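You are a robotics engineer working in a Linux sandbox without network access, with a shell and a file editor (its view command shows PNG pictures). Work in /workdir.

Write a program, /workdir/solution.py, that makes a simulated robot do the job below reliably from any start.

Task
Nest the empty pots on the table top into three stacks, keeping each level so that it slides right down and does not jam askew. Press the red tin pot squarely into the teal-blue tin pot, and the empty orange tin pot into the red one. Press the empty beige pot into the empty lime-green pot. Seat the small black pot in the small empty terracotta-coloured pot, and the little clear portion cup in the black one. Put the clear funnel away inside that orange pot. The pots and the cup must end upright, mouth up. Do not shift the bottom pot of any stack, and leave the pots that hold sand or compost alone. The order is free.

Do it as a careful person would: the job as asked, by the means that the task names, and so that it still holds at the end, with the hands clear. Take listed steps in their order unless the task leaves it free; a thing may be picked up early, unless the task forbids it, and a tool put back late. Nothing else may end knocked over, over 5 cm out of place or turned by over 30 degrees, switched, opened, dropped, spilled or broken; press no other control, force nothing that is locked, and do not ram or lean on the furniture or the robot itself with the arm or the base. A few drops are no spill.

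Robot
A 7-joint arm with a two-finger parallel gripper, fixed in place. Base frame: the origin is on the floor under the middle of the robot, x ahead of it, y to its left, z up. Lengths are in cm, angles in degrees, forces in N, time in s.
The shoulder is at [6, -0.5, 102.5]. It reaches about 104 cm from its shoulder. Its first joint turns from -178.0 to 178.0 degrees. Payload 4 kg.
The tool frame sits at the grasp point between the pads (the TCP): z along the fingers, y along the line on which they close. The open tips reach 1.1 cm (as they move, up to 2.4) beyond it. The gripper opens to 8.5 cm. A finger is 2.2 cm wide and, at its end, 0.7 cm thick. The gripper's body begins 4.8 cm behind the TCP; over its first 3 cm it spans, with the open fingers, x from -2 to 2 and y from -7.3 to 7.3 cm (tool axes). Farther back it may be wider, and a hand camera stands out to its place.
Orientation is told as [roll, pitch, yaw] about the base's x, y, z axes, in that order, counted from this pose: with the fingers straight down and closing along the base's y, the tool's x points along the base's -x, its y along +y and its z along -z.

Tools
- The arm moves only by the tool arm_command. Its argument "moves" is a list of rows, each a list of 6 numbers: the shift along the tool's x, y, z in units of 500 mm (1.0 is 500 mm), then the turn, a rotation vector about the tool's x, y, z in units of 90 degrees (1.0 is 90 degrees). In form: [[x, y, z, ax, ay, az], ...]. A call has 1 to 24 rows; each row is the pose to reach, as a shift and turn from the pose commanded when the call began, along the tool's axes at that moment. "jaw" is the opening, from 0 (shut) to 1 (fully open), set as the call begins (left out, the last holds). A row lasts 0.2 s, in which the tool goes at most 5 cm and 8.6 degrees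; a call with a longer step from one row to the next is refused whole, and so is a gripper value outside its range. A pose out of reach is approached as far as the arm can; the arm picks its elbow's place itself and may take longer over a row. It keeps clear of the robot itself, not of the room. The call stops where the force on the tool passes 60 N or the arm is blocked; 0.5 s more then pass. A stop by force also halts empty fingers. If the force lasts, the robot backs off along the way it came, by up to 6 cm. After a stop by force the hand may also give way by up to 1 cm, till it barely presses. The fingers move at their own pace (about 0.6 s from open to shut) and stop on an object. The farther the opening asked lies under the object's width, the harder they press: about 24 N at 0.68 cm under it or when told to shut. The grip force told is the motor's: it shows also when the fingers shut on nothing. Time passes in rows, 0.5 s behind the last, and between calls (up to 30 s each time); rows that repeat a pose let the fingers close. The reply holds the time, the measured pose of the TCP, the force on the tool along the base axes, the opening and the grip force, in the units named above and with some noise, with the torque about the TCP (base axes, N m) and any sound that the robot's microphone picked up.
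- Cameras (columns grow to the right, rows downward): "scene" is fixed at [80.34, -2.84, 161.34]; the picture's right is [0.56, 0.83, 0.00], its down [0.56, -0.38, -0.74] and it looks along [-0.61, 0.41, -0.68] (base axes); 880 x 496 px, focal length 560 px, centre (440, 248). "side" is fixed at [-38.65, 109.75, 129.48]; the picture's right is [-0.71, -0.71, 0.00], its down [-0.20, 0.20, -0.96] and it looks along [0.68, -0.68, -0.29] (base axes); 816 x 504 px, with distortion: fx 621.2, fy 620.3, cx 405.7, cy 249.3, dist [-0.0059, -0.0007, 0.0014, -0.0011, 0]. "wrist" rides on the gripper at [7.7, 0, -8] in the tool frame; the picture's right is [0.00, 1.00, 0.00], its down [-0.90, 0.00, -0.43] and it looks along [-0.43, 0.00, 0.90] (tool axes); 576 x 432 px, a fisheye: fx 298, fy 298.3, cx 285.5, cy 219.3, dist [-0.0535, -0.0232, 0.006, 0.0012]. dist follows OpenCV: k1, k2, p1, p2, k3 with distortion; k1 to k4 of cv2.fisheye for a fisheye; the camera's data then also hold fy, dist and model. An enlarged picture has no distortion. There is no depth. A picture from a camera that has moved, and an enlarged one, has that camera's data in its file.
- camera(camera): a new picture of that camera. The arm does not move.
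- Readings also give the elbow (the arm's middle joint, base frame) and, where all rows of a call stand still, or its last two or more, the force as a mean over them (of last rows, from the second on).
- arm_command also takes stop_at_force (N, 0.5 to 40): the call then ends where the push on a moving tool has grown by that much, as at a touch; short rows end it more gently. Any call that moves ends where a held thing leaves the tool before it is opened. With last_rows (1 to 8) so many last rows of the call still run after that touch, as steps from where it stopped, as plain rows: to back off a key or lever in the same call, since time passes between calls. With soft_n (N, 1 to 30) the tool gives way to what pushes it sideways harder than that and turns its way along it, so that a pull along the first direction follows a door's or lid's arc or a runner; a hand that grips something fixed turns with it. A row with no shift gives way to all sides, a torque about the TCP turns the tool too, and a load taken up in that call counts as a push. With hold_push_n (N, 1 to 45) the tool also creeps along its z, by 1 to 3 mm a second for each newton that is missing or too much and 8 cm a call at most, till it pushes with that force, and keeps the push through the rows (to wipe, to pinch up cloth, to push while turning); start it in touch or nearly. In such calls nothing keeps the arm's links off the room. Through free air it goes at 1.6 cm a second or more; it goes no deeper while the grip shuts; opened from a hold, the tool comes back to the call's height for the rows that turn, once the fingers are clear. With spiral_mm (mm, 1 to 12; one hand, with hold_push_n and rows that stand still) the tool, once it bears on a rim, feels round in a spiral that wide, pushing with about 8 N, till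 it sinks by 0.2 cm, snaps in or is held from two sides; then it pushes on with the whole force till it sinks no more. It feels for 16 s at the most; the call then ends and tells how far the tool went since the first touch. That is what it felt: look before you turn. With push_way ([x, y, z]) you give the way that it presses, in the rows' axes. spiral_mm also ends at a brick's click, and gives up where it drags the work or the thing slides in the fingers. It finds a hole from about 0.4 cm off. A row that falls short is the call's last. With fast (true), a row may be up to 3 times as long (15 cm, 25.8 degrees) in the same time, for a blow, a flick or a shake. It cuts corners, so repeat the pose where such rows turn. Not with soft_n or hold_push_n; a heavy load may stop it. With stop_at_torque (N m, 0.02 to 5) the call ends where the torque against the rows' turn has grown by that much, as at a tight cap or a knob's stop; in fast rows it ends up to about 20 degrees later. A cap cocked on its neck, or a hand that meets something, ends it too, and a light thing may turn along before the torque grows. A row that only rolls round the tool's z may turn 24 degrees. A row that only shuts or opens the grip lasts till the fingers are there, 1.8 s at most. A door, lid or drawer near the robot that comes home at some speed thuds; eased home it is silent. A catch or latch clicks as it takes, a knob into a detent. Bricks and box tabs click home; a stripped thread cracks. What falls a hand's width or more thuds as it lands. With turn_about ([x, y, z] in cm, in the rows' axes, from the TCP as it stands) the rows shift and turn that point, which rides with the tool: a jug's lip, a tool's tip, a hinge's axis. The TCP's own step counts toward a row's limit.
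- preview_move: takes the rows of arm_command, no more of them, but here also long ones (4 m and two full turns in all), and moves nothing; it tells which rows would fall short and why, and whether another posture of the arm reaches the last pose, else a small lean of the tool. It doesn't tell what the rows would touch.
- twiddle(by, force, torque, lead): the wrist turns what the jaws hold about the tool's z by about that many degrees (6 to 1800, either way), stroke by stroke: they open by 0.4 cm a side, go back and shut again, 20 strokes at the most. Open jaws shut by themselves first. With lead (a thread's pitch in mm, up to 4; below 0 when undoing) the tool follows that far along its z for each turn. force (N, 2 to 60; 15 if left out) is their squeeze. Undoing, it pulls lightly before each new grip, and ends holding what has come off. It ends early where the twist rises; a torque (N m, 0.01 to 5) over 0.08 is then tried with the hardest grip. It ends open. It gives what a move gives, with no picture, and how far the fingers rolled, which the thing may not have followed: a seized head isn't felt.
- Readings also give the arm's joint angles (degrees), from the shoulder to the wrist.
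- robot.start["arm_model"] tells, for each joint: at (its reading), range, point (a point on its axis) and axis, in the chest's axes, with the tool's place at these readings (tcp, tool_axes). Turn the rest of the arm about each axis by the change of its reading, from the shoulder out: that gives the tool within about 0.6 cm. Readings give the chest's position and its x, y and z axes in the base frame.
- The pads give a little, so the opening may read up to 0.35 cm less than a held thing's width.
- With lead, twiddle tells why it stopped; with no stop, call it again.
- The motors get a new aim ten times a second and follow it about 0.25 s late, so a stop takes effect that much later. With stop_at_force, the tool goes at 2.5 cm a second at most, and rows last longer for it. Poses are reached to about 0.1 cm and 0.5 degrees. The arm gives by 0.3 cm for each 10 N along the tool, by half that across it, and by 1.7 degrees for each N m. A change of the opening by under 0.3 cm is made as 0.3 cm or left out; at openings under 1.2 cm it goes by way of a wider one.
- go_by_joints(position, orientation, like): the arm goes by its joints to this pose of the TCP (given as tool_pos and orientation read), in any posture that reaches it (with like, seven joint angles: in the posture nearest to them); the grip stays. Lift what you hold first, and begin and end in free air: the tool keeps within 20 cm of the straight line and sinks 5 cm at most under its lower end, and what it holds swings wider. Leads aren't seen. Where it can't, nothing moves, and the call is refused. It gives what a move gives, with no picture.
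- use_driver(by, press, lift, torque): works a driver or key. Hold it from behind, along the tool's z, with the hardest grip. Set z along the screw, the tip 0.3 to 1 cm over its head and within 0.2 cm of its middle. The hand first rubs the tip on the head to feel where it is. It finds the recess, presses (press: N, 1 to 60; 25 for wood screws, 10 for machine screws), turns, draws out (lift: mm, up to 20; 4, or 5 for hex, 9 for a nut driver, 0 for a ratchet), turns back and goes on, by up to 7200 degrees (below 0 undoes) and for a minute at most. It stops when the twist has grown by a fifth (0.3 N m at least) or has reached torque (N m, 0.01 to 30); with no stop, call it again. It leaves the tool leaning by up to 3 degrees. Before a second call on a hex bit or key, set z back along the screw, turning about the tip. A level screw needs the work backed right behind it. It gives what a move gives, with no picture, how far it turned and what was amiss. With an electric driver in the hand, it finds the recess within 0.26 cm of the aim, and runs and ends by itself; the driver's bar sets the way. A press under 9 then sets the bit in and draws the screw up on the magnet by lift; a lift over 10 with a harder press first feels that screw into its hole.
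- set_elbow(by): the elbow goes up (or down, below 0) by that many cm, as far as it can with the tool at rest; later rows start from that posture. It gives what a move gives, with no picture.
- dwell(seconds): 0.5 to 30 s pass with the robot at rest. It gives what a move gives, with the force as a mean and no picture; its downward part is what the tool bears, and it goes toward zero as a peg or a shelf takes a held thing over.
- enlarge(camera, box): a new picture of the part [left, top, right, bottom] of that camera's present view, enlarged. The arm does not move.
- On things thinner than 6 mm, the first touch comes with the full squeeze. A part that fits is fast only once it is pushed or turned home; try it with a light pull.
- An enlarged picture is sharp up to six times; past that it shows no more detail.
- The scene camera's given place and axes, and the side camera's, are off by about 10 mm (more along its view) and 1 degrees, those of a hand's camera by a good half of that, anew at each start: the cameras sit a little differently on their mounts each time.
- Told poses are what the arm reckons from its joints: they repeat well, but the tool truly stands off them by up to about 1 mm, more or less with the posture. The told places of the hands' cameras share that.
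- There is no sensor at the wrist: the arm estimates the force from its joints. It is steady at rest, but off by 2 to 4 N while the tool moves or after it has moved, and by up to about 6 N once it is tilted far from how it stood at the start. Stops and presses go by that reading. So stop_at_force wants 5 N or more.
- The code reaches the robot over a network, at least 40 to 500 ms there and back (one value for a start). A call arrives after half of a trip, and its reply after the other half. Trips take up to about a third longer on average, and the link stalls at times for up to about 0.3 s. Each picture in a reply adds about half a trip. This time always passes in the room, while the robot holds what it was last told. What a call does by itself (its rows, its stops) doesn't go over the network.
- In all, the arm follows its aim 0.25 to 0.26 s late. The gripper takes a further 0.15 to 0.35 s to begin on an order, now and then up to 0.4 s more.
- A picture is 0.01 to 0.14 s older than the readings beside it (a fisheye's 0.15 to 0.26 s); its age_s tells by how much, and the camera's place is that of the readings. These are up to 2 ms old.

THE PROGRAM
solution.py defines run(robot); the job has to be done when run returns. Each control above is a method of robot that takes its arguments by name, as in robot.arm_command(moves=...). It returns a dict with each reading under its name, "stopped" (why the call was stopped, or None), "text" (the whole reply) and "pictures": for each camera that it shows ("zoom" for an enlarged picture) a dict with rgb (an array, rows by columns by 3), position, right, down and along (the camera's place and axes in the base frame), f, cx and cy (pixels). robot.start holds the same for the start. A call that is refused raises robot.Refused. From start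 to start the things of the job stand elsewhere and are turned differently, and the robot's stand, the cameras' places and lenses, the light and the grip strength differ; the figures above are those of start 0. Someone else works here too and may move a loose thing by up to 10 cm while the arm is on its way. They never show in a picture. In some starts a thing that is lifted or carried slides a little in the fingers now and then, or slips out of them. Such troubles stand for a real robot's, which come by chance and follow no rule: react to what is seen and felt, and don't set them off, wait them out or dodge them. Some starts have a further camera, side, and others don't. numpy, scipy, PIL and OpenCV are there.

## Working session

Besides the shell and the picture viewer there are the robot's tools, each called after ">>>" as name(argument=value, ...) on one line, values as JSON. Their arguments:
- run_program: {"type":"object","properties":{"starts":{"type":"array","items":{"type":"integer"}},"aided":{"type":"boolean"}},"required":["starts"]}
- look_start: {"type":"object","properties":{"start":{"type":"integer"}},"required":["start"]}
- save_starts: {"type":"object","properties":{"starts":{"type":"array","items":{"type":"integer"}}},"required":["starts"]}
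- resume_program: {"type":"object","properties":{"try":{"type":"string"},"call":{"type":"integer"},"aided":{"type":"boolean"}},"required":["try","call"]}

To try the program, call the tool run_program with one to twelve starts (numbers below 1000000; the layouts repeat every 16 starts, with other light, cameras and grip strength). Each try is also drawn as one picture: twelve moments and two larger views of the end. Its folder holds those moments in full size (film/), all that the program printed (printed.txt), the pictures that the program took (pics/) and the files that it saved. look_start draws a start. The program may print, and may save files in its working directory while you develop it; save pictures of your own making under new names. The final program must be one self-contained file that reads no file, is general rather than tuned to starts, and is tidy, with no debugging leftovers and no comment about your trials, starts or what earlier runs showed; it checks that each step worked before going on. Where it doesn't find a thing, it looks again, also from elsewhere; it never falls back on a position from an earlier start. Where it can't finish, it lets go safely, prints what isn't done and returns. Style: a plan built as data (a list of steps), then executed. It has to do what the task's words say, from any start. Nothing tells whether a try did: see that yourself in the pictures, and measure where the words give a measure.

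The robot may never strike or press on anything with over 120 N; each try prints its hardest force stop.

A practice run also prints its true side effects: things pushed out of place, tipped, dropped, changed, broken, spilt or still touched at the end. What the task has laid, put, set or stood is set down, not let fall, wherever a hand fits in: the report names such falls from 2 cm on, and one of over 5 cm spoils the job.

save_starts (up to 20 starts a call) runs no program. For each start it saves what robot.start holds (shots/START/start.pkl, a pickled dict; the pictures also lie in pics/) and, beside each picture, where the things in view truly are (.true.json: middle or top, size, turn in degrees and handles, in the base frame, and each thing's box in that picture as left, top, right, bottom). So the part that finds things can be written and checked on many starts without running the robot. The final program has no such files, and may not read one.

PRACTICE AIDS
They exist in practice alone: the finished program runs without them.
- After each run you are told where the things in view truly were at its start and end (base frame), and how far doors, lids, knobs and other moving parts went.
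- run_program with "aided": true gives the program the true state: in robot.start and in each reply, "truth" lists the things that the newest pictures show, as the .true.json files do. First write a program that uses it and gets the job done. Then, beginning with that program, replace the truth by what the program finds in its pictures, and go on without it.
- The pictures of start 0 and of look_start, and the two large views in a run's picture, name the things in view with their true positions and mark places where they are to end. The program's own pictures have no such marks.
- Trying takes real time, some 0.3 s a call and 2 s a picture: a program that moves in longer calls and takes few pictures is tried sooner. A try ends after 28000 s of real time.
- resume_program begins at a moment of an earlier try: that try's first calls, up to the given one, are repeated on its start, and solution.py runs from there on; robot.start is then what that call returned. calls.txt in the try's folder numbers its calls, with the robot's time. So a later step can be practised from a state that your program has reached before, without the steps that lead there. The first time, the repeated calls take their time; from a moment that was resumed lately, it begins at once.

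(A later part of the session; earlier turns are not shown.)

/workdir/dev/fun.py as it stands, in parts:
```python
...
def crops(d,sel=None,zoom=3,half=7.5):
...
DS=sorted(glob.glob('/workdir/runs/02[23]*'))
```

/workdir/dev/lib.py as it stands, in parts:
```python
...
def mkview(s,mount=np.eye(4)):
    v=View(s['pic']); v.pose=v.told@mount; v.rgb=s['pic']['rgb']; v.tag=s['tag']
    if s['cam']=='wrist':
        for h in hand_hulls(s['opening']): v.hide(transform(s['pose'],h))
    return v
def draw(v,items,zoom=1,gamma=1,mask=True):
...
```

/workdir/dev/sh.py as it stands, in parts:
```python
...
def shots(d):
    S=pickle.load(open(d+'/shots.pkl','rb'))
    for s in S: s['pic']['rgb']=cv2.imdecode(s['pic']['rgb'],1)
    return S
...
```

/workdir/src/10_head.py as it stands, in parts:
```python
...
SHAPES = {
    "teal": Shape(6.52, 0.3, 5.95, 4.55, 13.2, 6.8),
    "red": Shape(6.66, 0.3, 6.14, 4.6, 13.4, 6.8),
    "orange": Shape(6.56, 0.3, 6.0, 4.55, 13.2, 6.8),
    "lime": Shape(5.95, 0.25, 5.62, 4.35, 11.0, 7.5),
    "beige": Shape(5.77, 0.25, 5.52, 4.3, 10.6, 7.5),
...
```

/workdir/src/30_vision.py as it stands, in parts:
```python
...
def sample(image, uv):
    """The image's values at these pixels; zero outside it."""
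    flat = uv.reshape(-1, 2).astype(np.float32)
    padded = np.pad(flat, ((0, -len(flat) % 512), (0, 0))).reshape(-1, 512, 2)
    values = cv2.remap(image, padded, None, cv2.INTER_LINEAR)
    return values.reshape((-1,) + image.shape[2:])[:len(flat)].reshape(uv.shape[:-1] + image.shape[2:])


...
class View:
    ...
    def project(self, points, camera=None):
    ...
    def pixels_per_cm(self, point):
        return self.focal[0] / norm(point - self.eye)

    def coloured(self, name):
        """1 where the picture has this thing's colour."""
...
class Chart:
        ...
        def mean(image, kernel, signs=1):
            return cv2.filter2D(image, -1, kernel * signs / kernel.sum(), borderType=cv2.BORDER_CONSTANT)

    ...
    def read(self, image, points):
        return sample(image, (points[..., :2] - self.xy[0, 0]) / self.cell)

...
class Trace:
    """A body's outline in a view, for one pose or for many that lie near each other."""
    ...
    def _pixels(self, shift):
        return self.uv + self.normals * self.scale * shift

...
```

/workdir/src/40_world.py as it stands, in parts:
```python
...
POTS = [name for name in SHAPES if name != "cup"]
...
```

>>> run_program(starts=[34,37,39,42], aided=true)

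```text
start 34: the program ran to its end; ended at 1225 s after 549 calls; force stops 0; side effects: none; picture: runs/024_start34/film.png
truly, at the start (base frame, cm): tin plant pot middle [47.5, 38.4, 91.7], turned -25.0 degrees; tin plant pot middle [26.2, 33.2, 91.6], turned 135.0 degrees; tin plant pot middle [41.5, 16.6, 91.6], turned -85.0 degrees; fibre plant pot middle [46.4, 54.7, 90.3], turned 135.0 degrees; fibre plant pot middle [31.8, 48.8, 90.5], turned 135.0 degrees; spare nursery pot middle [61.5, 36.1, 88.1], turned 135.0 degrees; spare nursery pot middle [12.6, 69.9, 88.1], turned 116.0 degrees; portion cup middle [7.8, 61.5, 87.1], turned 135.0 degrees; funnel middle [20.9, 54.7, 86.6], turned 100.0 degrees; pebble middle [12.5, 45.2, 90.9], turned -57.0 degrees; terrarium middle [4.3, 45.4, 98.5], turned 135.0 degrees; pebble middle [3.3, 48.0, 91.0], turned -176.0 degrees; cork stopper middle [7.3, 27.9, 87.2], turned 135.0 degrees; cork stopper middle [17.8, 19.1, 87.2], turned -175.0 degrees; pebble middle [17.7, 53.6, 85.9], turned 173.0 degrees; planting stick middle [25.3, 19.1, 85.2], turned 99.0 degrees
truly, at the end (base frame, cm): tin plant pot middle [26.1, 33.3, 95.4], turned -23.0 degrees; tin plant pot middle [26.1, 33.3, 91.6], turned 134.0 degrees; tin plant pot middle [26.1, 33.3, 98.3], turned -89.0 degrees; fibre plant pot middle [31.7, 48.8, 93.1], turned 179.0 degrees; fibre plant pot middle [31.7, 48.7, 90.5], turned 133.0 degrees; spare nursery pot middle [12.4, 70.1, 90.4], turned -175.0 degrees; spare nursery pot middle [12.4, 70.1, 88.1], turned 117.0 degrees; portion cup middle [12.4, 69.9, 89.8], turned 9.0 degrees; funnel middle [20.9, 54.7, 86.6], turned 100.0 degrees; cork stopper middle [7.3, 27.9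, 87.2], turned 135.0 degrees; pebble middle [12.5, 45.2, 90.9], turned -57.0 degrees; terrarium middle [4.3, 45.4, 98.5], turned 135.0 degrees; pebble middle [3.3, 48.0, 91.0], turned -176.0 degrees; cork stopper middle [17.8, 19.1, 87.2], turned -175.0 degrees; pebble middle [17.7, 53.6, 85.9], turned 173.0 degrees; planting stick middle [25.3, 19.1, 85.2], turned 99.0 degrees
press the red pot into the teal-blue one: the fingers met something on the way in
put the funnel away in the orange pot: the funnel is not to be seen
put the funnel away in the orange pot: there is no place to look from
put the funnel away in the orange pot: there is no place to look from
put the funnel away in the orange pot: there is no place to look from
put the funnel away in the orange pot: there is no place to look from
put the funnel away in the orange pot: there is no place to look from
put the funnel away in the orange pot: there is no place to look from
put the funnel away in the orange pot: there is no place to look from
Not done: put the funnel away in the orange pot

start 37: the program ran to its end; ended at 2478 s after 1208 calls; force stops 0; side effects: none; picture: runs/024_start37/film.png
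truly, at the start (base frame, cm): tin plant pot middle [43.9, 41.9, 91.7], turned -25.0 degrees; tin plant pot middle [22.6, 36.8, 91.6], turned 135.0 degrees; tin plant pot middle [36.1, 23.3, 91.6], turned 135.0 degrees; fibre plant pot middle [42.8, 58.2, 90.3], turned 135.0 degrees; fibre plant pot middle [28.3, 52.3, 90.5], turned 135.0 degrees; spare nursery pot middle [55.6, 32.3, 88.1], turned 50.0 degrees; spare nursery pot middle [11.3, 70.7, 88.1], turned 135.0 degrees; portion cup middle [4.2, 65.1, 87.1], turned 135.0 degrees; funnel middle [17.4, 58.2, 86.6], turned 100.0 degrees; planting stick middle [21.8, 22.6, 85.2], turned 99.0 degrees; cork stopper middle [14.2, 22.7, 87.2], turned -175.0 degrees; planting stick middle [48.7, 46.2, 85.2], turned 105.0 degrees; pebble middle [8.9, 48.8, 90.9], turned -57.0 degrees; cork stopper middle [3.8, 31.5, 87.2], turned 135.0 degrees
truly, at the end (base frame, cm): tin plant pot middle [22.5, 36.8, 95.4], turned -75.0 degrees; tin plant pot middle [22.5, 36.8, 91.6], turned 136.0 degrees; tin plant pot middle [22.4, 36.8, 98.1], turned 137.0 degrees; fibre plant pot middle [28.3, 52.1, 93.3], turned 176.0 degrees; fibre plant pot middle [28.3, 52.1, 90.5], turned 134.0 degrees; spare nursery pot middle [11.1, 70.7, 90.3], turned 165.0 degrees; spare nursery pot middle [11.1, 70.7, 88.1], turned 135.0 degrees; portion cup middle [11.0, 70.3, 89.7], turned 2.0 degrees; funnel middle [36.4, 45.8, 89.0], turned -4.0 degrees; pebble middle [8.9, 48.8, 90.9], turned -57.0 degrees; terrarium middle [0.8, 48.9, 98.5], turned 135.0 degrees; cork stopper middle [3.8, 31.5, 87.2], turned 135.0 degrees; pebble middle [-0.2, 51.5, 91.0], turned -176.0 degrees; cork stopper middle [14.2, 22.7, 87.2], turned -175.0 degrees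; planting stick middle [21.8, 22.6, 85.2], turned 99.0 degrees; pebble middle [14.2, 57.1, 85.9], turned 173.0 degrees
put the funnel away in the orange pot: the funnel is not to be seen
put the funnel away in the orange pot: the funnel is not to be seen
put the funnel away in the orange pot: the funnel is not to be seen
put the funnel away in the orange pot: the funnel is not to be seen
put the funnel away in the orange pot: the funnel is not to be seen
put the funnel away in the orange pot: the funnel is not to be seen
put the funnel away in the orange pot: the funnel is not to be seen
put the funnel away in the orange pot: the funnel is not to be seen
Not done: put the funnel away in the orange pot

start 39: the program ran to its end; ended at 931 s after 539 calls; force stops 0; side effects: none; picture: runs/024_start39/film.png
truly, at the start (base frame, cm): tin plant pot middle [51.0, 34.8, 91.7], turned -25.0 degrees; tin plant pot middle [29.7, 29.7, 91.6], turned 135.0 degrees; tin plant pot middle [44.4, 12.6, 91.6], turned -90.0 degrees; fibre plant pot middle [49.9, 51.1, 90.3], turned 135.0 degrees; fibre plant pot middle [35.4, 45.3, 90.5], turned 135.0 degrees; spare nursery pot middle [65.1, 32.5, 88.1], turned 135.0 degrees; spare nursery pot middle [15.7, 65.8, 88.1], turned 45.0 degrees; portion cup middle [11.3, 58.0, 87.1], turned 135.0 degrees; funnel middle [24.4, 51.2, 86.6], turned 100.0 degrees; planting stick middle [28.9, 15.6, 85.2], turned 99.0 degrees; cork stopper middle [21.3, 15.6, 87.2], turned -175.0 degrees; pebble middle [16.0, 41.7, 90.9], turned -57.0 degrees; planting stick middle [55.7, 39.2, 85.2], turned 105.0 degrees; cork stopper middle [10.8, 24.4, 87.2], turned 135.0 degrees; planting stick middle [30.3, 53.2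, 85.2], turned 78.0 degrees; pebble middle [21.3, 50.1, 85.9], turned 173.0 degrees
truly, at the end (base frame, cm): tin plant pot middle [29.7, 29.9, 95.4], turned -96.0 degrees; tin plant pot middle [29.6, 29.9, 91.6], turned 135.0 degrees; tin plant pot middle [29.7, 29.9, 97.7], turned -93.0 degrees; fibre plant pot middle [33.7, 49.0, 93.4], turned 173.0 degrees; fibre plant pot middle [33.6, 49.0, 90.5], turned 133.0 degrees; spare nursery pot middle [15.6, 66.0, 90.3], turned 156.0 degrees; spare nursery pot middle [15.6, 66.0, 88.1], turned 42.0 degrees; portion cup middle [15.6, 65.8, 89.7], turned -95.0 degrees; funnel middle [23.9, 51.2, 86.6], turned 101.0 degrees; pebble middle [16.0, 41.7, 90.9], turned -57.0 degrees; terrarium middle [7.9, 41.9, 98.5], turned 135.0 degrees; pebble middle [6.9, 44.4, 91.0], turned -176.0 degrees; cork stopper middle [10.8, 24.4, 87.2], turned 135.0 degrees; cork stopper middle [21.3, 15.6, 87.2], turned -175.0 degrees; pebble middle [21.3, 50.1, 85.9], turned 173.0 degrees; planting stick middle [28.9, 15.6, 85.2], turned 99.0 degrees
press the beige pot into the lime-green one: it is not seen to be done
press the beige pot into the lime-green one: the hand has no room to take it
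press the beige pot into the lime-green one: the hand has no room to take it
press the beige pot into the lime-green one: the hand has no room to take it
put the funnel away in the orange pot: the hand has no room to take it
put the funnel away in the orange pot: the hand has no room to take it
put the funnel away in the orange pot: the hand has no room to take it
put the funnel away in the orange pot: the hand has no room to take it
press the beige pot into the lime-green one: the beige pot is not to be seen
press the beige pot into the lime-green one: the beige pot is not to be seen
put the funnel away in the orange pot: the hand has no room to take it
put the funnel away in the orange pot: the hand has no room to take it
put the funnel away in the orange pot: the hand has no room to take it
put the funnel away in the orange pot: the hand has no room to take it
Not done: put the funnel away in the orange pot

start 42: the program ran to its end; ended at 1793 s after 876 calls; force stops 0; side effects: none; picture: runs/024_start42/film.png
truly, at the start (base frame, cm): tin plant pot middle [47.5, 38.4, 91.7], turned -25.0 degrees; tin plant pot middle [26.2, 33.2, 91.6], turned 135.0 degrees; tin plant pot middle [42.2, 16.1, 91.6], turned -148.0 degrees; fibre plant pot middle [46.4, 54.7, 90.3], turned 135.0 degrees; fibre plant pot middle [31.8, 48.8, 90.5], turned 135.0 degrees; spare nursery pot middle [61.9, 32.8, 88.1], turned -129.0 degrees; spare nursery pot middle [13.9, 68.4, 88.1], turned 77.0 degrees; portion cup middle [7.8, 61.5, 87.1], turned 135.0 degrees; funnel middle [20.9, 54.7, 86.6], turned 100.0 degrees; cork stopper middle [17.8, 19.1, 87.2], turned -175.0 degrees; planting stick middle [25.3, 19.1, 85.2], turned 99.0 degrees; pebble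 middle [12.5, 45.2, 90.9], turned -57.0 degrees; cork stopper middle [7.3, 27.9, 87.2], turned 135.0 degrees; terrarium middle [4.3, 45.4, 98.5], turned 135.0 degrees; pebble middle [3.3, 48.0, 91.0], turned -176.0 degrees; pebble middle [17.7, 53.6, 85.9], turned 173.0 degrees
truly, at the end (base frame, cm): tin plant pot middle [26.2, 33.3, 95.4], turned -16.0 degrees; tin plant pot middle [26.2, 33.2, 91.6], turned 135.0 degrees; tin plant pot middle [26.2, 33.3, 97.7], turned -142.0 degrees; fibre plant pot middle [31.7, 48.7, 93.0], turned 64.0 degrees; fibre plant pot middle [31.7, 48.7, 90.5], turned 136.0 degrees; spare nursery pot middle [13.8, 68.5, 90.4], turned -83.0 degrees; spare nursery pot middle [13.8, 68.5, 88.1], turned 75.0 degrees; portion cup middle [13.8, 68.4, 89.8], turned -24.0 degrees; funnel middle [26.2, 33.6, 95.4], turned -2.0 degrees; pebble middle [12.5, 45.2, 90.9], turned -57.0 degrees; cork stopper middle [17.8, 19.1, 87.2], turned -175.0 degrees; cork stopper middle [7.3, 27.9, 87.2], turned 135.0 degrees; terrarium middle [4.3, 45.4, 98.5], turned 135.0 degrees; pebble middle [3.3, 48.0, 91.0], turned -176.0 degrees; planting stick middle [25.3, 19.1, 85.2], turned 99.0 degrees; pebble middle [17.7, 53.6, 85.9], turned 173.0 degrees
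put the funnel away in the orange pot: it is not seen to be done
put the funnel away in the orange pot: the funnel is not to be seen
put the funnel away in the orange pot: the funnel is not to be seen
put the funnel away in the orange pot: the funnel is not to be seen
put the funnel away in the orange pot: the funnel is not to be seen
put the funnel away in the orange pot: the funnel is not to be seen
All steps are done.
```

```bash
cd /workdir && grep -A22 "STEP put the funnel" runs/024_start34/log.txt | head -26 | cut -c1-170; echo; grep -A32 "STEP press the beige" runs/024_start39/log.txt | head -34 | cut -c1-170
```

```text
 467.7 #49    == STEP put the funnel away in the orange pot
 467.7 #49     sweep
 517.1 #58     locate funnel
 517.1 #58     spots funnel [[60.11, 59.38, 88.03], [-1.36, 57.65, 88.03], [22.72, 53.54, 85.14], [16.46, 58.11, 88.03]]
 532.8 #60      track funnel 2 False [0.03, 0.05, 0.04, 0.04] [60.11, 59.38, 88.03] err [42.48, 6.57, 0.13] tilt 109.0/71
 540.2 #61      track funnel 3 False [0.03, 0.14, 0.06, 0.05] [60.11, 59.38, 88.03] err [42.48, 6.57, 0.13] tilt 109.0/71
 563.4 #63      track funnel 2 False [0.08, 0.14, 0.08, 0.05] [-1.36, 57.65, 88.03] err [-25.81, 1.66, 0.13] tilt 109.0/71
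 573.5 #64      track funnel 3 False [0.06, 0.05, 0.04, 0.03] [-1.36, 57.65, 88.03] err [-25.81, 1.66, 0.13] tilt 109.0/71
 596.7 #66      track funnel 2 False [0.01, 0.06, 0.04, 0.01] [22.72, 53.54, 85.14] err [1.82, -1.16, 2.54] tilt 0.0/71
 604.6 #67      track funnel 3 False [0.0, 0.04, 0.03, 0.02] [22.72, 53.54, 85.14] err [1.82, -1.16, 2.54] tilt 0.0/71
 604.6 #67      sweep
 655.5 #76     spots funnel [[13.11, 34.0, 88.03], [60.11, 59.38, 88.03], [-1.06, 57.65, 88.03], [24.3, 45.22, 88.03]]
 655.5 #76       NOROUTE [28.42, 55.08, 119.97] [0.13, 0.32, -0.94] [18.52, 24.08, 97.76] [-0.38, 0.64, -0.67] [19.09, 2.96] [5.45, 1.75]
 672.8 #78      track funnel 2 False [0.06, 0.06, 0.05, 0.05] [13.11, 34.0, 88.03] err [-11.52, -21.36, 0.13] tilt 109.0/71
 672.8 #78       NOROUTE [18.48, 24.07, 97.73] [-0.37, 0.64, -0.67] [8.68, 33.52, 102.26] [0.33, 0.05, -0.94] [2.98, 1.03] [1.69, 0.34]
 672.8 #78       NOROUTE [18.48, 24.07, 97.73] [-0.37, 0.64, -0.67] [8.68, 34.48, 102.26] [0.33, -0.05, -0.94] [2.98, 1.58] [1.69, 2.8]
 685.0 #79      track funnel 3 False [0.05, 0.05, 0.04, 0.03] [13.11, 34.0, 88.03] err [-11.52, -21.36, 0.13] tilt 109.0/71
 707.0 #81      track funnel 2 False [0.06, 0.07, 0.07, 0.06] [60.11, 59.38, 88.03] err [42.48, 6.57, 0.13] tilt 109.0/71
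 716.4 #82      track funnel 3 False [0.04, 0.09, 0.08, 0.06] [60.11, 59.38, 88.03] err [42.48, 6.57, 0.13] tilt 109.0/71
 736.1 #84      track funnel 2 False [0.03, 0.11, 0.07, 0.04] [-1.06, 57.65, 88.03] err [-25.51, 1.66, 0.13] tilt 109.0/71
 745.2 #85      track funnel 3 False [0.0, 0.07, 0.04, 0.03] [-1.06, 57.65, 88.03] err [-25.51, 1.66, 0.13] tilt 109.0/71
 745.2 #85     RECOVER <run_path>.StepFailed: the funnel is not to be seen
 753.6 #86    within funnel False [0.03, 0.03] rise -17.04 off 36.43 err [-25.51, 1.66, 0.13] tilt 109.0/71
--
 949.0 #106   == STEP put the funnel away in the orange pot
 954.8 #107   within funnel False [0.03, 0.04] rise -17.04 off 42.86 err [42.48, 6.57, 0.13] tilt 109.0/71

 221.4 #28    == STEP press the beige pot into the lime-green one
 223.8 #28       pose to take it score 11.46 of 145 at [50.9, 45.47, 96.34] tilt 7.5
 229.2 #29       track beige 1 True [0.4, 0.4] [50.12, 50.99, 95.71] err [0.22, -0.11, 0.11] tilt 0.0/0
 235.1 #30      track beige 1 True [0.43] [50.11, 50.97, 95.71] err [0.21, -0.13, 0.11] tilt 0.0/0
 237.3 #30     grasp z 96.35 F [-0.7, 0.5, 1.0] w 0.44 22.9 
 240.8 #31     held 0.36 [-0.02, 0.0, 0.2] 1.0 err [0.05, 0.01, 0.05] tilt 1.0/1
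 240.8 #31    take z 103.38 F [-0.3, 0.4, -1.7] w 0.44 23.0 err [0.05, 0.01, 0.05] tilt 1.0/1
 240.8 #31     pose to put it in score 5.73 of 21 at [39.75, 41.58, 99.14] tilt 7.57
 246.2 #32      held 0.17 [0.0, 0.0, 0.0] 0.0 err [0.09, 0.03, 0.05] tilt 0.1/2
 246.2 #32      track lime 1 True [0.44] [35.43, 45.18, 96.11] err [0.03, -0.12, 0.11] tilt 0.0/0
 247.7 #32    carry_to z 109.07 F [0.4, 0.4, -0.9] w 0.44 22.9 err [0.07, 0.05, 0.05] tilt 0.1/2
 255.8 #32    lower z 99.44 F [-0.2, 1.5, 4.4] w 0.44 22.5 err [0.11, -0.01, -0.07] tilt 0.2/1
 258.5 #32    pressed z 99.3 F [-1.0, -1.8, 16.7] w 0.44 22.6 err [0.21, 0.06, -0.11] tilt 0.8/1
 260.7 #32     opened z 99.32 F [-0.2, -0.5, 0.8] w 1.8 0.0 err [0.16, 0.07, -0.07] tilt 0.8/1
 273.2 #34     nested beige 2 0.29 shift [-0.13, -0.17, 0.31] err [-0.07, -0.04, 0.02] tilt 1.7/1
 273.2 #34    within beige False [0.27, 0.24] rise -0.4 off 0.0 err [0.03, -0.02, -2.89] tilt 0.0/1
 273.2 #34     RECOVER <run_path>.StepFailed: it is not seen to be done
 285.3 #36     nested beige 2 0.3 shift [-0.13, -0.16, 0.29] err [-0.17, -0.03, 0.0] tilt 1.8/1
 285.3 #36    within beige False [0.28, 0.25] rise -0.4 off 0.0 err [0.03, -0.02, -2.89] tilt 0.0/1
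 287.4 #36        locate beige
 290.7 #37         track beige 1 True [0.39] [35.62, 45.93, 95.71] err [0.22, 0.73, -2.89] tilt 0.0/1
 290.7 #37     RECOVER <run_path>.StepFailed: the hand has no room to take it
 302.4 #39     nested beige 2 0.3 shift [-0.09, -0.16, 0.12] err [-0.17, -0.29, -0.17] tilt 1.7/1
 302.4 #39    within beige False [0.28, 0.25] rise -0.4 off 0.77 err [0.22, 0.73, -2.89] tilt 0.0/1
 304.5 #39        locate beige
 307.9 #40         track beige 1 True [0.4] [36.19, 45.46, 95.71] err [0.79, 0.26, -2.89] tilt 0.0/1
 307.9 #40     RECOVER <run_path>.StepFailed: the hand has no room to take it
 320.0 #42     nested beige 2 0.3 shift [-0.15, -0.17, 0.26] err [-0.17, -0.05, -0.03] tilt 1.7/1
 320.0 #42    within beige False [0.29, 0.24] rise -0.4 off 0.81 err [0.79, 0.26, -2.89] tilt 0.0/1
 321.9 #42        locate beige
 325.4 #43         track beige 1 True [0.41] [35.75, 45.84, 95.71] err [0.35, 0.64, -2.89] tilt 0.0/1
 325.4 #43     RECOVER <run_path>.StepFailed: the hand has no room to take it
 329.0 #43   ==> False cpu 21
--
```

```bash
cd /workdir && for k in 37 42; do grep -A34 "STEP put the funnel" runs/024_start$k/log.txt | head -34 | cut -c1-150; echo; done
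```

```text
 376.9 #46    == STEP put the funnel away in the orange pot
 376.9 #46     sweep
 419.8 #55     locate funnel
 419.8 #55     spots funnel [[20.23, 56.7, 87.95], [7.85, 25.37, 87.95], [7.85, 38.25, 87.95], [11.9, 61.21, 87.95]]
 431.5 #57      track funnel 2 True [0.2, 0.21, 0.07, 0.07] [20.76, 56.43, 87.95] err [-0.01, -0.05, 0.05] tilt 109.0/71
 434.8 #57        pose to take it score 4.39 of 3 at [20.09, 56.77, 88.54] tilt 24.0
 438.4 #58        track funnel 1 True [0.34] [20.72, 56.47, 87.95] err [-0.03, 0.02, 0.05] tilt 109.0/71
 446.5 #58      grasp z 88.52 F [0.7, 5.2, 0.9] w 5.56 21.3 
 448.7 #58     take z 95.49 F [-0.6, 4.0, 1.6] w 5.56 22.0 err [0.0, 0.01, 0.01] tilt 108.8/71
 448.7 #58     pose to stand it up score 17.46 of 119 at [40.35, 42.36, 87.57] tilt 52.0
 462.2 #58     lower z 87.66 F [0.7, 0.7, 1.0] w 5.53 21.6 err [0.13, -0.11, 0.24] tilt 33.0/141
 464.1 #58      opened z 87.59 F [0.7, 1.2, -0.9] w 7.68 0.1 err [-2.35, 1.4, 1.07] tilt 33.0/180
 516.4 #64     locate funnel
 525.8 #66      track funnel 2 True [0.03, 0.33, 0.03, 0.02] [36.46, 45.67, 85.06] err [0.06, -0.13, 0.06] tilt 0.0/180
 528.7 #66       pose to take it score 10.46 of 20 at [36.46, 45.67, 93.7] tilt 0.0
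 531.5 #67       track funnel 1 False [0.07] [36.46, 45.67, 85.06] err [0.06, -0.13, 0.06] tilt 0.0/180
 531.5 #67        locate funnel
 549.7 #69         track funnel 2 False [0.17, 0.1, 0.07, 0.04] [36.46, 45.67, 85.06] err [0.06, -0.13, 0.06] tilt 0.0/180
 556.7 #70         track funnel 3 False [0.13, 0.07, 0.04, 0.03] [36.46, 45.67, 85.06] err [0.06, -0.13, 0.06] tilt 0.0/180
 556.7 #70        spots funnel [[20.23, 56.7, 87.95], [7.85, 25.37, 87.95], [7.85, 38.25, 87.95], [11.9, 61.21, 87.95]]
 567.2 #72         track funnel 2 False [0.06, 0.1, 0.09, 0.04] [20.23, 56.7, 87.95] err [-19.45, 12.79, -2.35] tilt 109.0/180
 580.1 #73         track funnel 3 False [0.04, 0.09, 0.07, 0.05] [20.23, 56.7, 87.95] err [-19.45, 12.79, -2.35] tilt 109.0/180
 595.8 #75         track funnel 2 False [0.06, 0.1, 0.06, 0.02] [7.85, 25.37, 87.95] err [-27.89, -16.71, -2.35] tilt 109.0/180
 613.7 #76         track funnel 3 False [0.04, 0.05, 0.03, 0.03] [7.85, 25.37, 87.95] err [-27.89, -16.71, -2.35] tilt 109.0/180
 627.0 #78         track funnel 2 False [0.07, 0.07, 0.06, 0.01] [7.85, 38.25, 87.95] err [-27.89, -11.28, -2.35] tilt 109.0/180
 633.0 #79         track funnel 3 False [0.04, 0.04, 0.02, 0.01] [7.85, 38.25, 87.95] err [-27.89, -11.28, -2.35] tilt 109.0/180
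 633.0 #79         sweep
 683.1 #88        spots funnel [[67.56, 40.89, 87.95], [13.9, 80.04, 87.95], [9.3, 37.92, 87.95], [56.6, 62.7, 87.95]]
 696.4 #90         track funnel 2 False [0.06, 0.09, 0.07, 0.04] [67.56, 40.89, 87.95] err [34.05, -2.48, -2.35] tilt 109.0/180
 702.1 #91         track funnel 3 False [0.06, 0.05, 0.05, 0.03] [67.56, 40.89, 87.95] err [34.05, -2.48, -2.35] tilt 109.0/180
 721.9 #93         track funnel 2 False [0.04, 0.06, 0.05, 0.05] [13.9, 80.04, 87.95] err [-21.21, 37.79, -2.35] tilt 109.0/180
 731.4 #94         track funnel 3 False [0.04, 0.03, 0.03, 0.03] [13.9, 80.04, 87.95] err [-21.21, 37.79, -2.35] tilt 109.0/180
 740.2 #95          NOROUTE [13.78, 42.71, 101.3] [-0.28, -0.35, -0.89] [14.79, 28.05, 97.67] [-0.37, 0.64, -0.67] [2.08, 2.24] [6.67, 0.37]
 746.3 #96         track funnel 2 False [0.03, 0.06, 0.05, 0.01] [9.3, 37.92, 87.95] err [-30.82, -8.54, -2.35] tilt 109.0/180

 402.4 #45    == STEP put the funnel away in the orange pot
 402.4 #45     sweep
 445.8 #54     locate funnel
 445.8 #54     spots funnel [[23.72, 52.85, 87.99], [59.5, 59.15, 87.99], [14.68, 57.12, 87.99], [69.4, 37.25, 87.99]]
 456.2 #56      track funnel 2 True [0.24, 0.24, 0.07, 0.07] [24.17, 52.98, 87.99] err [-0.1, -0.01, 0.09] tilt 109.0/71
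 459.3 #56        pose to take it score 4.37 of 3 at [23.5, 53.32, 88.58] tilt 24.0
 471.1 #57        track funnel 1 True [0.38] [24.09, 52.94, 87.99] err [-0.16, -0.0, 0.09] tilt 109.0/71
 479.0 #57      grasp z 88.52 F [0.4, 0.3, 1.3] w 5.56 14.8 
 481.3 #57     take z 95.52 F [0.7, 1.7, 1.6] w 5.56 15.1 err [-0.08, 0.05, -0.06] tilt 108.8/71
 481.3 #57     pose to stand it up score 17.46 of 142 at [43.84, 35.21, 87.61] tilt 52.0
 494.6 #57     lower z 87.62 F [0.6, -0.1, 0.0] w 5.56 14.0 err [-0.02, -0.02, 0.2] tilt 33.1/144
 496.4 #57      opened z 87.63 F [1.3, 0.3, 0.7] w 7.6 0.0 err [-1.29, 0.87, 1.13] tilt 32.6/180
 553.8 #63     locate funnel
 571.7 #65      track funnel 2 True [0.36] [42.95, 35.56, 85.1] err [0.05, -0.04, 0.1] tilt 0.0/180
 574.3 #65       pose to take it score 11.31 of 32 at [42.95, 35.56, 93.74] tilt 0.0
 578.5 #66       track funnel 1 False [0.08] [42.95, 35.56, 85.1] err [0.05, -0.04, 0.1] tilt 0.0/180
 578.5 #66        locate funnel
 591.6 #68         track funnel 2 True [0.33] [42.87, 35.56, 85.1] err [-0.03, -0.04, 0.1] tilt 0.0/180
 591.6 #68       pose to take it score 11.34 of 31 at [42.87, 35.56, 93.74] tilt 0.0
 596.1 #69       track funnel 1 False [0.14] [42.87, 35.56, 85.1] err [-0.03, -0.04, 0.1] tilt 0.0/180
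 603.1 #69     grasp z 93.72 F [-0.4, -0.2, 0.7] w 0.88 25.4 
 605.4 #69    take z 100.74 F [-0.5, 0.1, -0.1] w 0.88 24.8 err [-0.03, -0.13, 0.1] tilt 0.1/180
 605.4 #69     pose to put it in score 5.65 of 33 at [26.16, 33.39, 100.0] tilt 0.0
 611.3 #70      track orange 1 True [0.67] [26.21, 33.4, 104.36] err [-0.08, -0.02, 0.16] tilt 1.0/0
 612.7 #70    carry_to z 114.5 F [-0.1, 0.5, 1.0] w 0.88 24.9 err [-0.02, -0.09, 0.06] tilt 0.3/180
 624.7 #70    lower z 100.1 F [0.4, -0.2, 6.2] w 0.88 24.6 err [0.04, -0.11, 0.06] tilt 0.7/180
 626.9 #70     opened z 100.11 F [1.0, -0.4, 1.1] w 1.56 0.1 err [0.04, -0.1, 0.07] tilt 0.7/180
 636.4 #71    within funnel False [0.67, 0.14] rise -19.26 off 0.0 err [0.01, -0.2, -6.3] tilt 0.0/180
 636.4 #71     RECOVER <run_path>.StepFailed: it is not seen to be done
 642.5 #72    within funnel False [0.14, 0.15] rise -19.26 off 0.0 err [0.01, -0.2, -6.3] tilt 0.0/180
 642.5 #72     locate funnel
 652.8 #74      track funnel 2 False [0.0, 0.09, 0.03, 0.02] [26.21, 33.4, 85.1] err [0.01, -0.2, -6.3] tilt 0.0/180
 659.4 #75      track funnel 3 False [-0.0, 0.04, 0.04, 0.03] [26.21, 33.4, 85.1] err [0.01, -0.2, -6.3] tilt 0.0/180
 659.4 #75     spots funnel [[23.72, 52.85, 87.99], [59.5, 59.15, 87.99], [14.68, 57.12, 87.99], [69.4, 37.25, 87.99]]
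```

```bash
cd /workdir && cat >> dev/fun.py <<'EOF'
def sheet(ims,lab,n=7,size=200,out='/workdir/v/a.png'):
    ims=[cv2.putText(cv2.resize(im,(size,size),interpolation=cv2.INTER_AREA),l,(2,14),0,.45,(0,0,255),1) for im,l in zip(ims,lab)]
    ims+=[np.zeros((size,size,3),np.uint8)]*(-len(ims)%n)
    cv2.imwrite(out,np.vstack([np.hstack(ims[i:i+n]) for i in range(0,len(ims),n)]))
def crop_at(s,c,half,items=(),size=300):
    v=mkview(s,s['mount']); uv=v.project(c); r=int(half*v.pixels_per_cm(c)); z=3
    im=draw(v,items,z,mask=False)
    return cv2.resize(cv2.getRectSubPix(im,(2*r*z,2*r*z),tuple((uv*z).tolist())),(size,size),interpolation=cv2.INTER_AREA)
EOF
cat > /tmp/t.py <<'EOF'
exec(open('/workdir/dev/fun.py').read())
ims=[];lab=[]
for d,sel in (('runs/024_start34',list(range(50,59))+[65,66,67]),('runs/024_start37',range(59,71)),('runs/024_start42',[71,72])):
    a,b=crops(d,list(sel),half=7); ims+=a; lab+=b
S=shots('runs/024_start39')
for i in (32,33,34): ims.append(crop_at(S[i],np.array([35.4,45.3,98.3+10*(i==32)]),8)); lab.append(str(i))
sheet(ims,lab)
EOF
python3 /tmp/t.py
```

```text
(no output)
```

View /workdir/v/a.png

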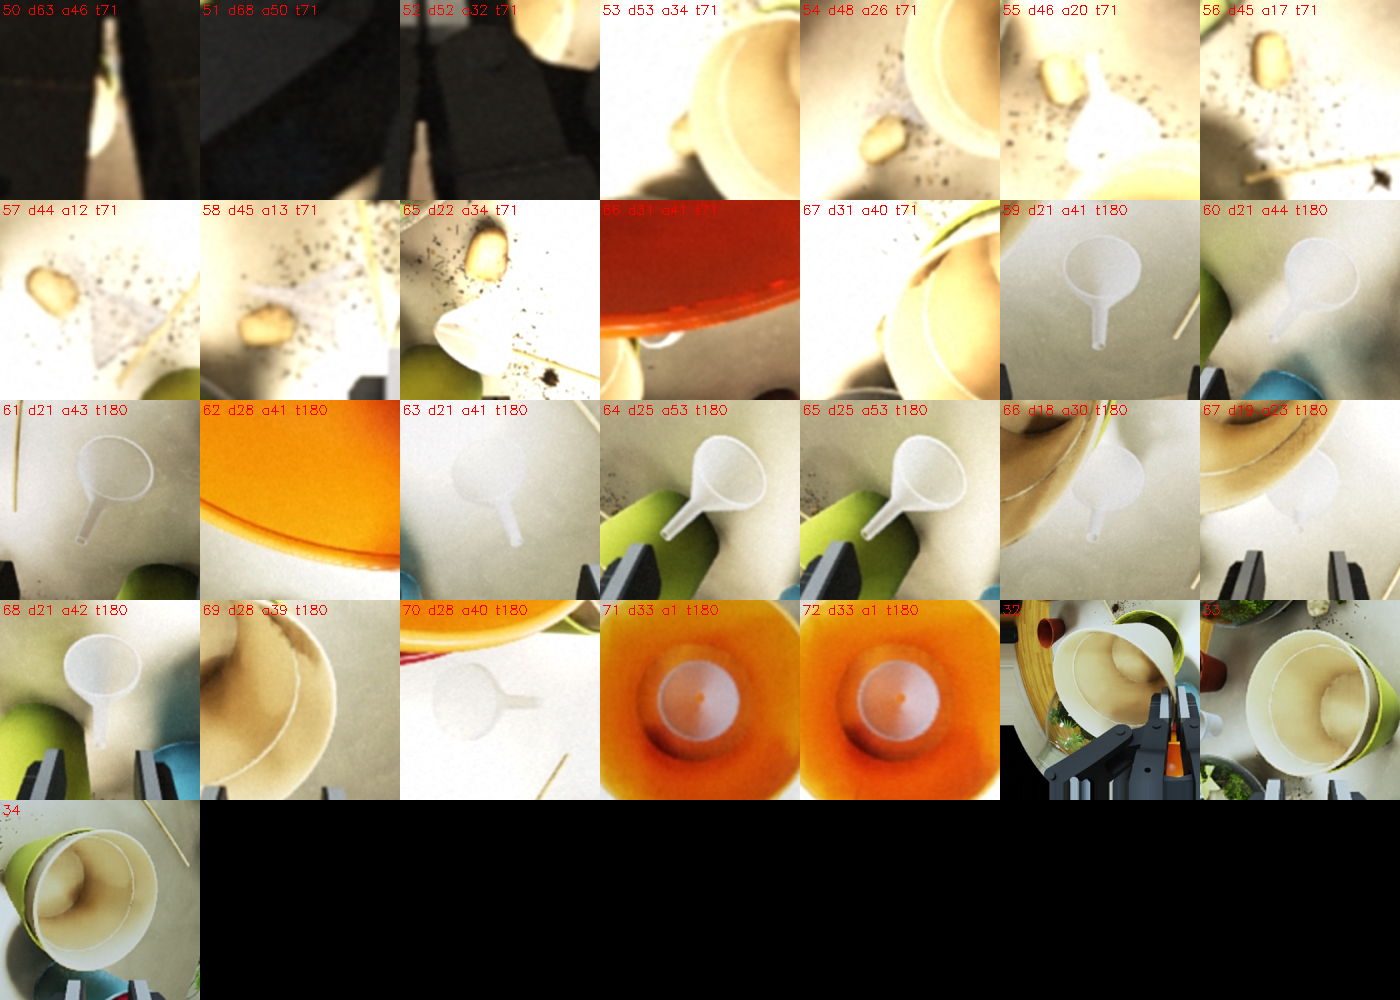

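```bash
cd /workdir && cat > /tmp/t.py <<'EOF'
exec(open('/workdir/dev/fun.py').read())
for d in sorted(glob.glob('runs/024*'))+DS[2:]:
    S=shots(d); k=max(i for i,s in enumerate(S) if s['tag'].startswith('look_at'))+1
    s0=S[min(k,len(S)-1)]; V=[mkview(s,s0['mount']) for s in S[:k]]
    pale=np.concatenate([v.rgb[(v.clear>0)&(v.hsv[...,1]<0.35)&(v.hsv[...,2]>0.45)&(v.hsv[...,2]<0.93)] for v in V]); m=np.median(pale/pale[:,1:2],0)
    over=np.mean([(v.lab[...,0]>95)[v.clear>0].mean() for v in V])
    out=[]
    for n in POTS:
        r=[]
        for depth in (0.25,0.5*SHAPES[n].radius):
            x=[]
            for v in V:
                t=Trace(v,n,s0['poses'][n],.05); x.append(sample(v.coloured(n),t._pixels(-depth))[t.visible])
            r.append(np.concatenate(x).mean())
        out.append(f"{n[:3]} {r[0]:.2f}/{r[1]:.2f}")
    print(d[-2:],m,f'{over:.2f}',' '.join(out))
EOF
python3 /tmp/t.py
```

```text
34 [1.11 1.   0.79] 0.20 tea 0.95/0.93 red 0.94/0.97 ora 0.80/0.89 lim 0.95/0.98 bei 0.36/0.69 ter 0.81/0.94 bla 0.67/0.71
37 [1.05 1.   0.84] 0.05 tea 0.96/0.95 red 0.94/0.96 ora 0.70/0.90 lim 0.73/0.98 bei 0.62/0.89 ter 0.95/0.98 bla 0.80/0.84
39 [0.96 1.   0.91] 0.00 tea 0.94/0.95 red 0.93/0.97 ora 0.59/0.86 lim 0.74/0.97 bei 0.26/0.71 ter 0.95/0.96 bla 0.77/0.80
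42 [1.  1.  0.9] 0.03 tea 0.97/0.92 red 0.94/0.96 ora 0.89/0.88 lim 0.90/0.95 bei 0.66/0.87 ter 0.92/0.92 bla 0.87/0.90
19 [1.1  1.   0.85] 0.01 tea 0.85/0.92 red 0.93/0.96 ora 0.74/0.91 lim 0.74/0.97 bei 0.88/0.84 ter 0.96/0.97 bla 0.72/0.80
20 [1.04 1.   0.85] 0.01 tea 0.96/0.90 red 0.92/0.95 ora 0.88/0.93 lim 0.93/0.94 bei 0.80/0.91 ter 0.95/0.96 bla 0.72/0.70
21 [1.02 1.   0.85] 0.06 tea 0.98/0.93 red 0.93/0.98 ora 0.72/0.94 lim 0.86/0.94 bei 0.60/0.93 ter 0.85/0.89 bla 0.82/0.86
24 [1.04 1.   0.87] 0.06 tea 0.93/0.91 red 0.89/0.97 ora 0.70/0.87 lim 0.67/0.87 bei 0.63/0.91 ter 0.88/0.97 bla 0.74/0.76
26 [1.05 1.   0.81] 0.07 tea 0.94/0.94 red 0.92/0.95 ora 0.82/0.90 lim 0.87/0.98 bei 0.76/0.87 ter 0.95/0.97 bla 0.76/0.82
28 [1.05 1.   0.86] 0.05 tea 0.96/0.93 red 0.93/0.96 ora 0.71/0.93 lim 0.81/0.95 bei 0.71/0.90 ter 0.90/0.99 bla 0.74/0.72
31 [1.04 1.   0.84] 0.01 tea 0.92/0.93 red 0.95/0.98 ora 0.86/0.88 lim 0.91/0.97 bei 0.82/0.87 ter 0.98/0.97 bla 0.85/0.94
33 [1.06 1.   0.8 ] 0.06 tea 0.96/0.91 red 0.95/0.97 ora 0.89/0.94 lim 0.97/0.97 bei 0.86/0.92 ter 0.93/0.99 bla 0.76/0.83
```

```bash
cd /workdir && grep -n "camera" runs/024_start34/calls.txt | sed -n '56,59p' | cut -c1-150; cat > /tmp/t.py <<'EOF'
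exec(open('/workdir/dev/fun.py').read())
S=shots('runs/024_start34')
for i in (55,56,57,58):
    v=mkview(S[i],S[i]['mount']); print(i,v.project(np.array([20.9,54.7,86.6])),S[i]['opening'])
for d in ('runs/024_start34','runs/024_start37'):
    S=shots(d); print([(round(float(s['pic']['rgb'].mean())),round(s['opening'])) for s in S[:60:2]])
cv2.imwrite('v/a.png',np.hstack([bgr(s) for s in (shots('runs/024_start34')[i] for i in (9,57))]))
EOF
python3 /tmp/t.py
```

```text
247:247 503.5 s camera
250:250 507.8 s camera
253:253 512.6 s camera
256:256 517.5 s camera
55 [226.08  95.33] 0.0
56 [366.68 176.78] 0.0
57 [274.9  203.91] 0.0
58 [244.99 243.84] 0.0
[(136, 9), (116, 9), (129, 9), (131, 9), (121, 9), (137, 9), (142, 9), (146, 9), (132, 9), (131, 2), (133, 2), (129, 2), (123, 0), (120, 2), (125, 2), (127, 0), (149, 2), (151, 2), (156, 0), (146, 2), (127, 2), (108, 0), (125, 2), (122, 0), (113, 2), (135, 0), (142, 0), (136, 0), (119, 0), (143, 0)]
[(114, 9), (128, 9), (101, 9), (120, 9), (124, 9), (110, 9), (120, 9), (124, 9), (130, 9), (116, 2), (109, 1), (128, 2), (115, 2), (118, 0), (114, 2), (134, 2), (134, 0), (148, 2), (134, 2), (131, 0), (125, 2), (100, 0), (120, 0), (123, 0), (114, 0), (127, 0), (136, 0), (113, 0), (148, 0), (115, 8)]
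```

View /workdir/v/a.png

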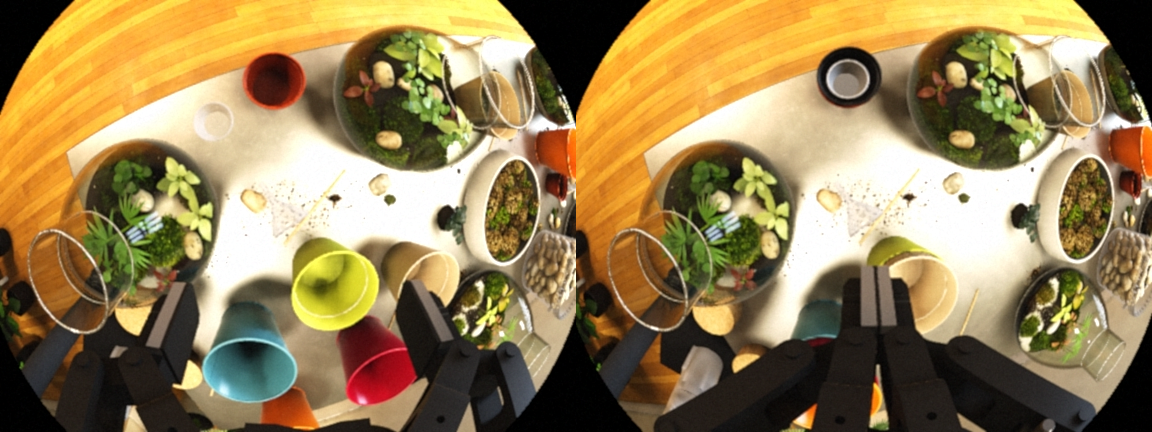

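```bash
cd /workdir && cp solution.py /tmp/sol_dev.py && cat > solution.py <<'EOF'
import cv2, numpy as np
def run(robot):
    ims=[]
    for box in ([175,129,375,279],[235,174,315,234]):
        r=robot.enlarge(camera="wrist",box=box); p=r["pictures"]["zoom"]
        print({k:(v.shape if k=='rgb' else v) for k,v in p.items()}, r["text"][:200])
        ims.append(cv2.resize(p["rgb"][...,::-1],(640,480)))
    cv2.imwrite("z.png",np.hstack(ims))
EOF
```

```text
(no output)
```

>>> resume_program(try="runs/024_start34", call=253)

```text
start 34: the program ran to its end; ended at 514 s after 2 calls; force stops 0; side effects: none; picture: runs/025_start34/film.png
truly, at the start (base frame, cm): tin plant pot middle [47.5, 38.4, 91.7], turned -25.0 degrees; tin plant pot middle [26.2, 33.2, 91.6], turned 135.0 degrees; tin plant pot middle [41.5, 16.6, 91.6], turned -85.0 degrees; fibre plant pot middle [46.4, 54.7, 90.3], turned 135.0 degrees; fibre plant pot middle [31.8, 48.8, 90.5], turned 135.0 degrees; spare nursery pot middle [61.5, 36.1, 88.1], turned 135.0 degrees; spare nursery pot middle [12.6, 69.9, 88.1], turned 116.0 degrees; portion cup middle [7.8, 61.5, 87.1], turned 135.0 degrees; funnel middle [20.9, 54.7, 86.6], turned 100.0 degrees; pebble middle [12.5, 45.2, 90.9], turned -57.0 degrees; terrarium middle [4.3, 45.4, 98.5], turned 135.0 degrees; pebble middle [3.3, 48.0, 91.0], turned -176.0 degrees; cork stopper middle [7.3, 27.9, 87.2], turned 135.0 degrees; cork stopper middle [17.8, 19.1, 87.2], turned -175.0 degrees; pebble middle [17.7, 53.6, 85.9], turned 173.0 degrees; planting stick middle [25.3, 19.1, 85.2], turned 99.0 degrees
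truly, at the end (base frame, cm): tin plant pot middle [26.1, 33.3, 95.4], turned -23.0 degrees; tin plant pot middle [26.1, 33.3, 91.6], turned 134.0 degrees; tin plant pot middle [26.1, 33.3, 98.3], turned -89.0 degrees; fibre plant pot middle [31.7, 48.8, 93.1], turned 179.0 degrees; fibre plant pot middle [31.7, 48.7, 90.5], turned 133.0 degrees; spare nursery pot middle [12.4, 70.1, 90.4], turned -175.0 degrees; spare nursery pot middle [12.4, 70.1, 88.1], turned 117.0 degrees; portion cup middle [12.4, 69.9, 89.8], turned 9.0 degrees; funnel middle [20.9, 54.7, 86.6], turned 100.0 degrees; pebble middle [12.5, 45.2, 90.9], turned -57.0 degrees; pebble middle [3.3, 48.0, 91.0], turned -176.0 degrees; pebble middle [17.7, 53.6, 85.9], turned 173.0 degrees; terrarium middle [4.3, 45.4, 98.5], turned 135.0 degrees; pebble middle [30.3, 70.4, 91.0], turned -157.0 degrees; planting stick middle [26.8, 56.7, 85.2], turned 78.0 degrees; moss scrap middle [28.9, 59.3, 85.4], turned -156.0 degrees
{'position': array([ 14.47,  60.35, 130.07]), 'right': array([0.886 , 0.4477, 0.1213]), 'down': array([ 0.4133, -0.8806,  0.2317]), 'along': array([ 0.2106, -0.1551, -0.9652]), 'f': 786.3, 'cx': 321.0, 'cy': 334.3, 'age_s': 0.163, 'rgb': (576, 576, 3)} 2.64 times; it has an f, cx and cy of its own
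{'position': array([ 14.47,  60.35, 130.07]), 'right': array([0.886 , 0.4477, 0.1213]), 'down': array([ 0.4133, -0.8806,  0.2317]), 'along': array([ 0.2106, -0.155 , -0.9652]), 'f': 2107.7, 'cx': 364.8, 'cy': 398.8, 'age_s': 0.177, 'rgb': (576, 576, 3)} 7.07 times; it has an f, cx and cy of its own
```

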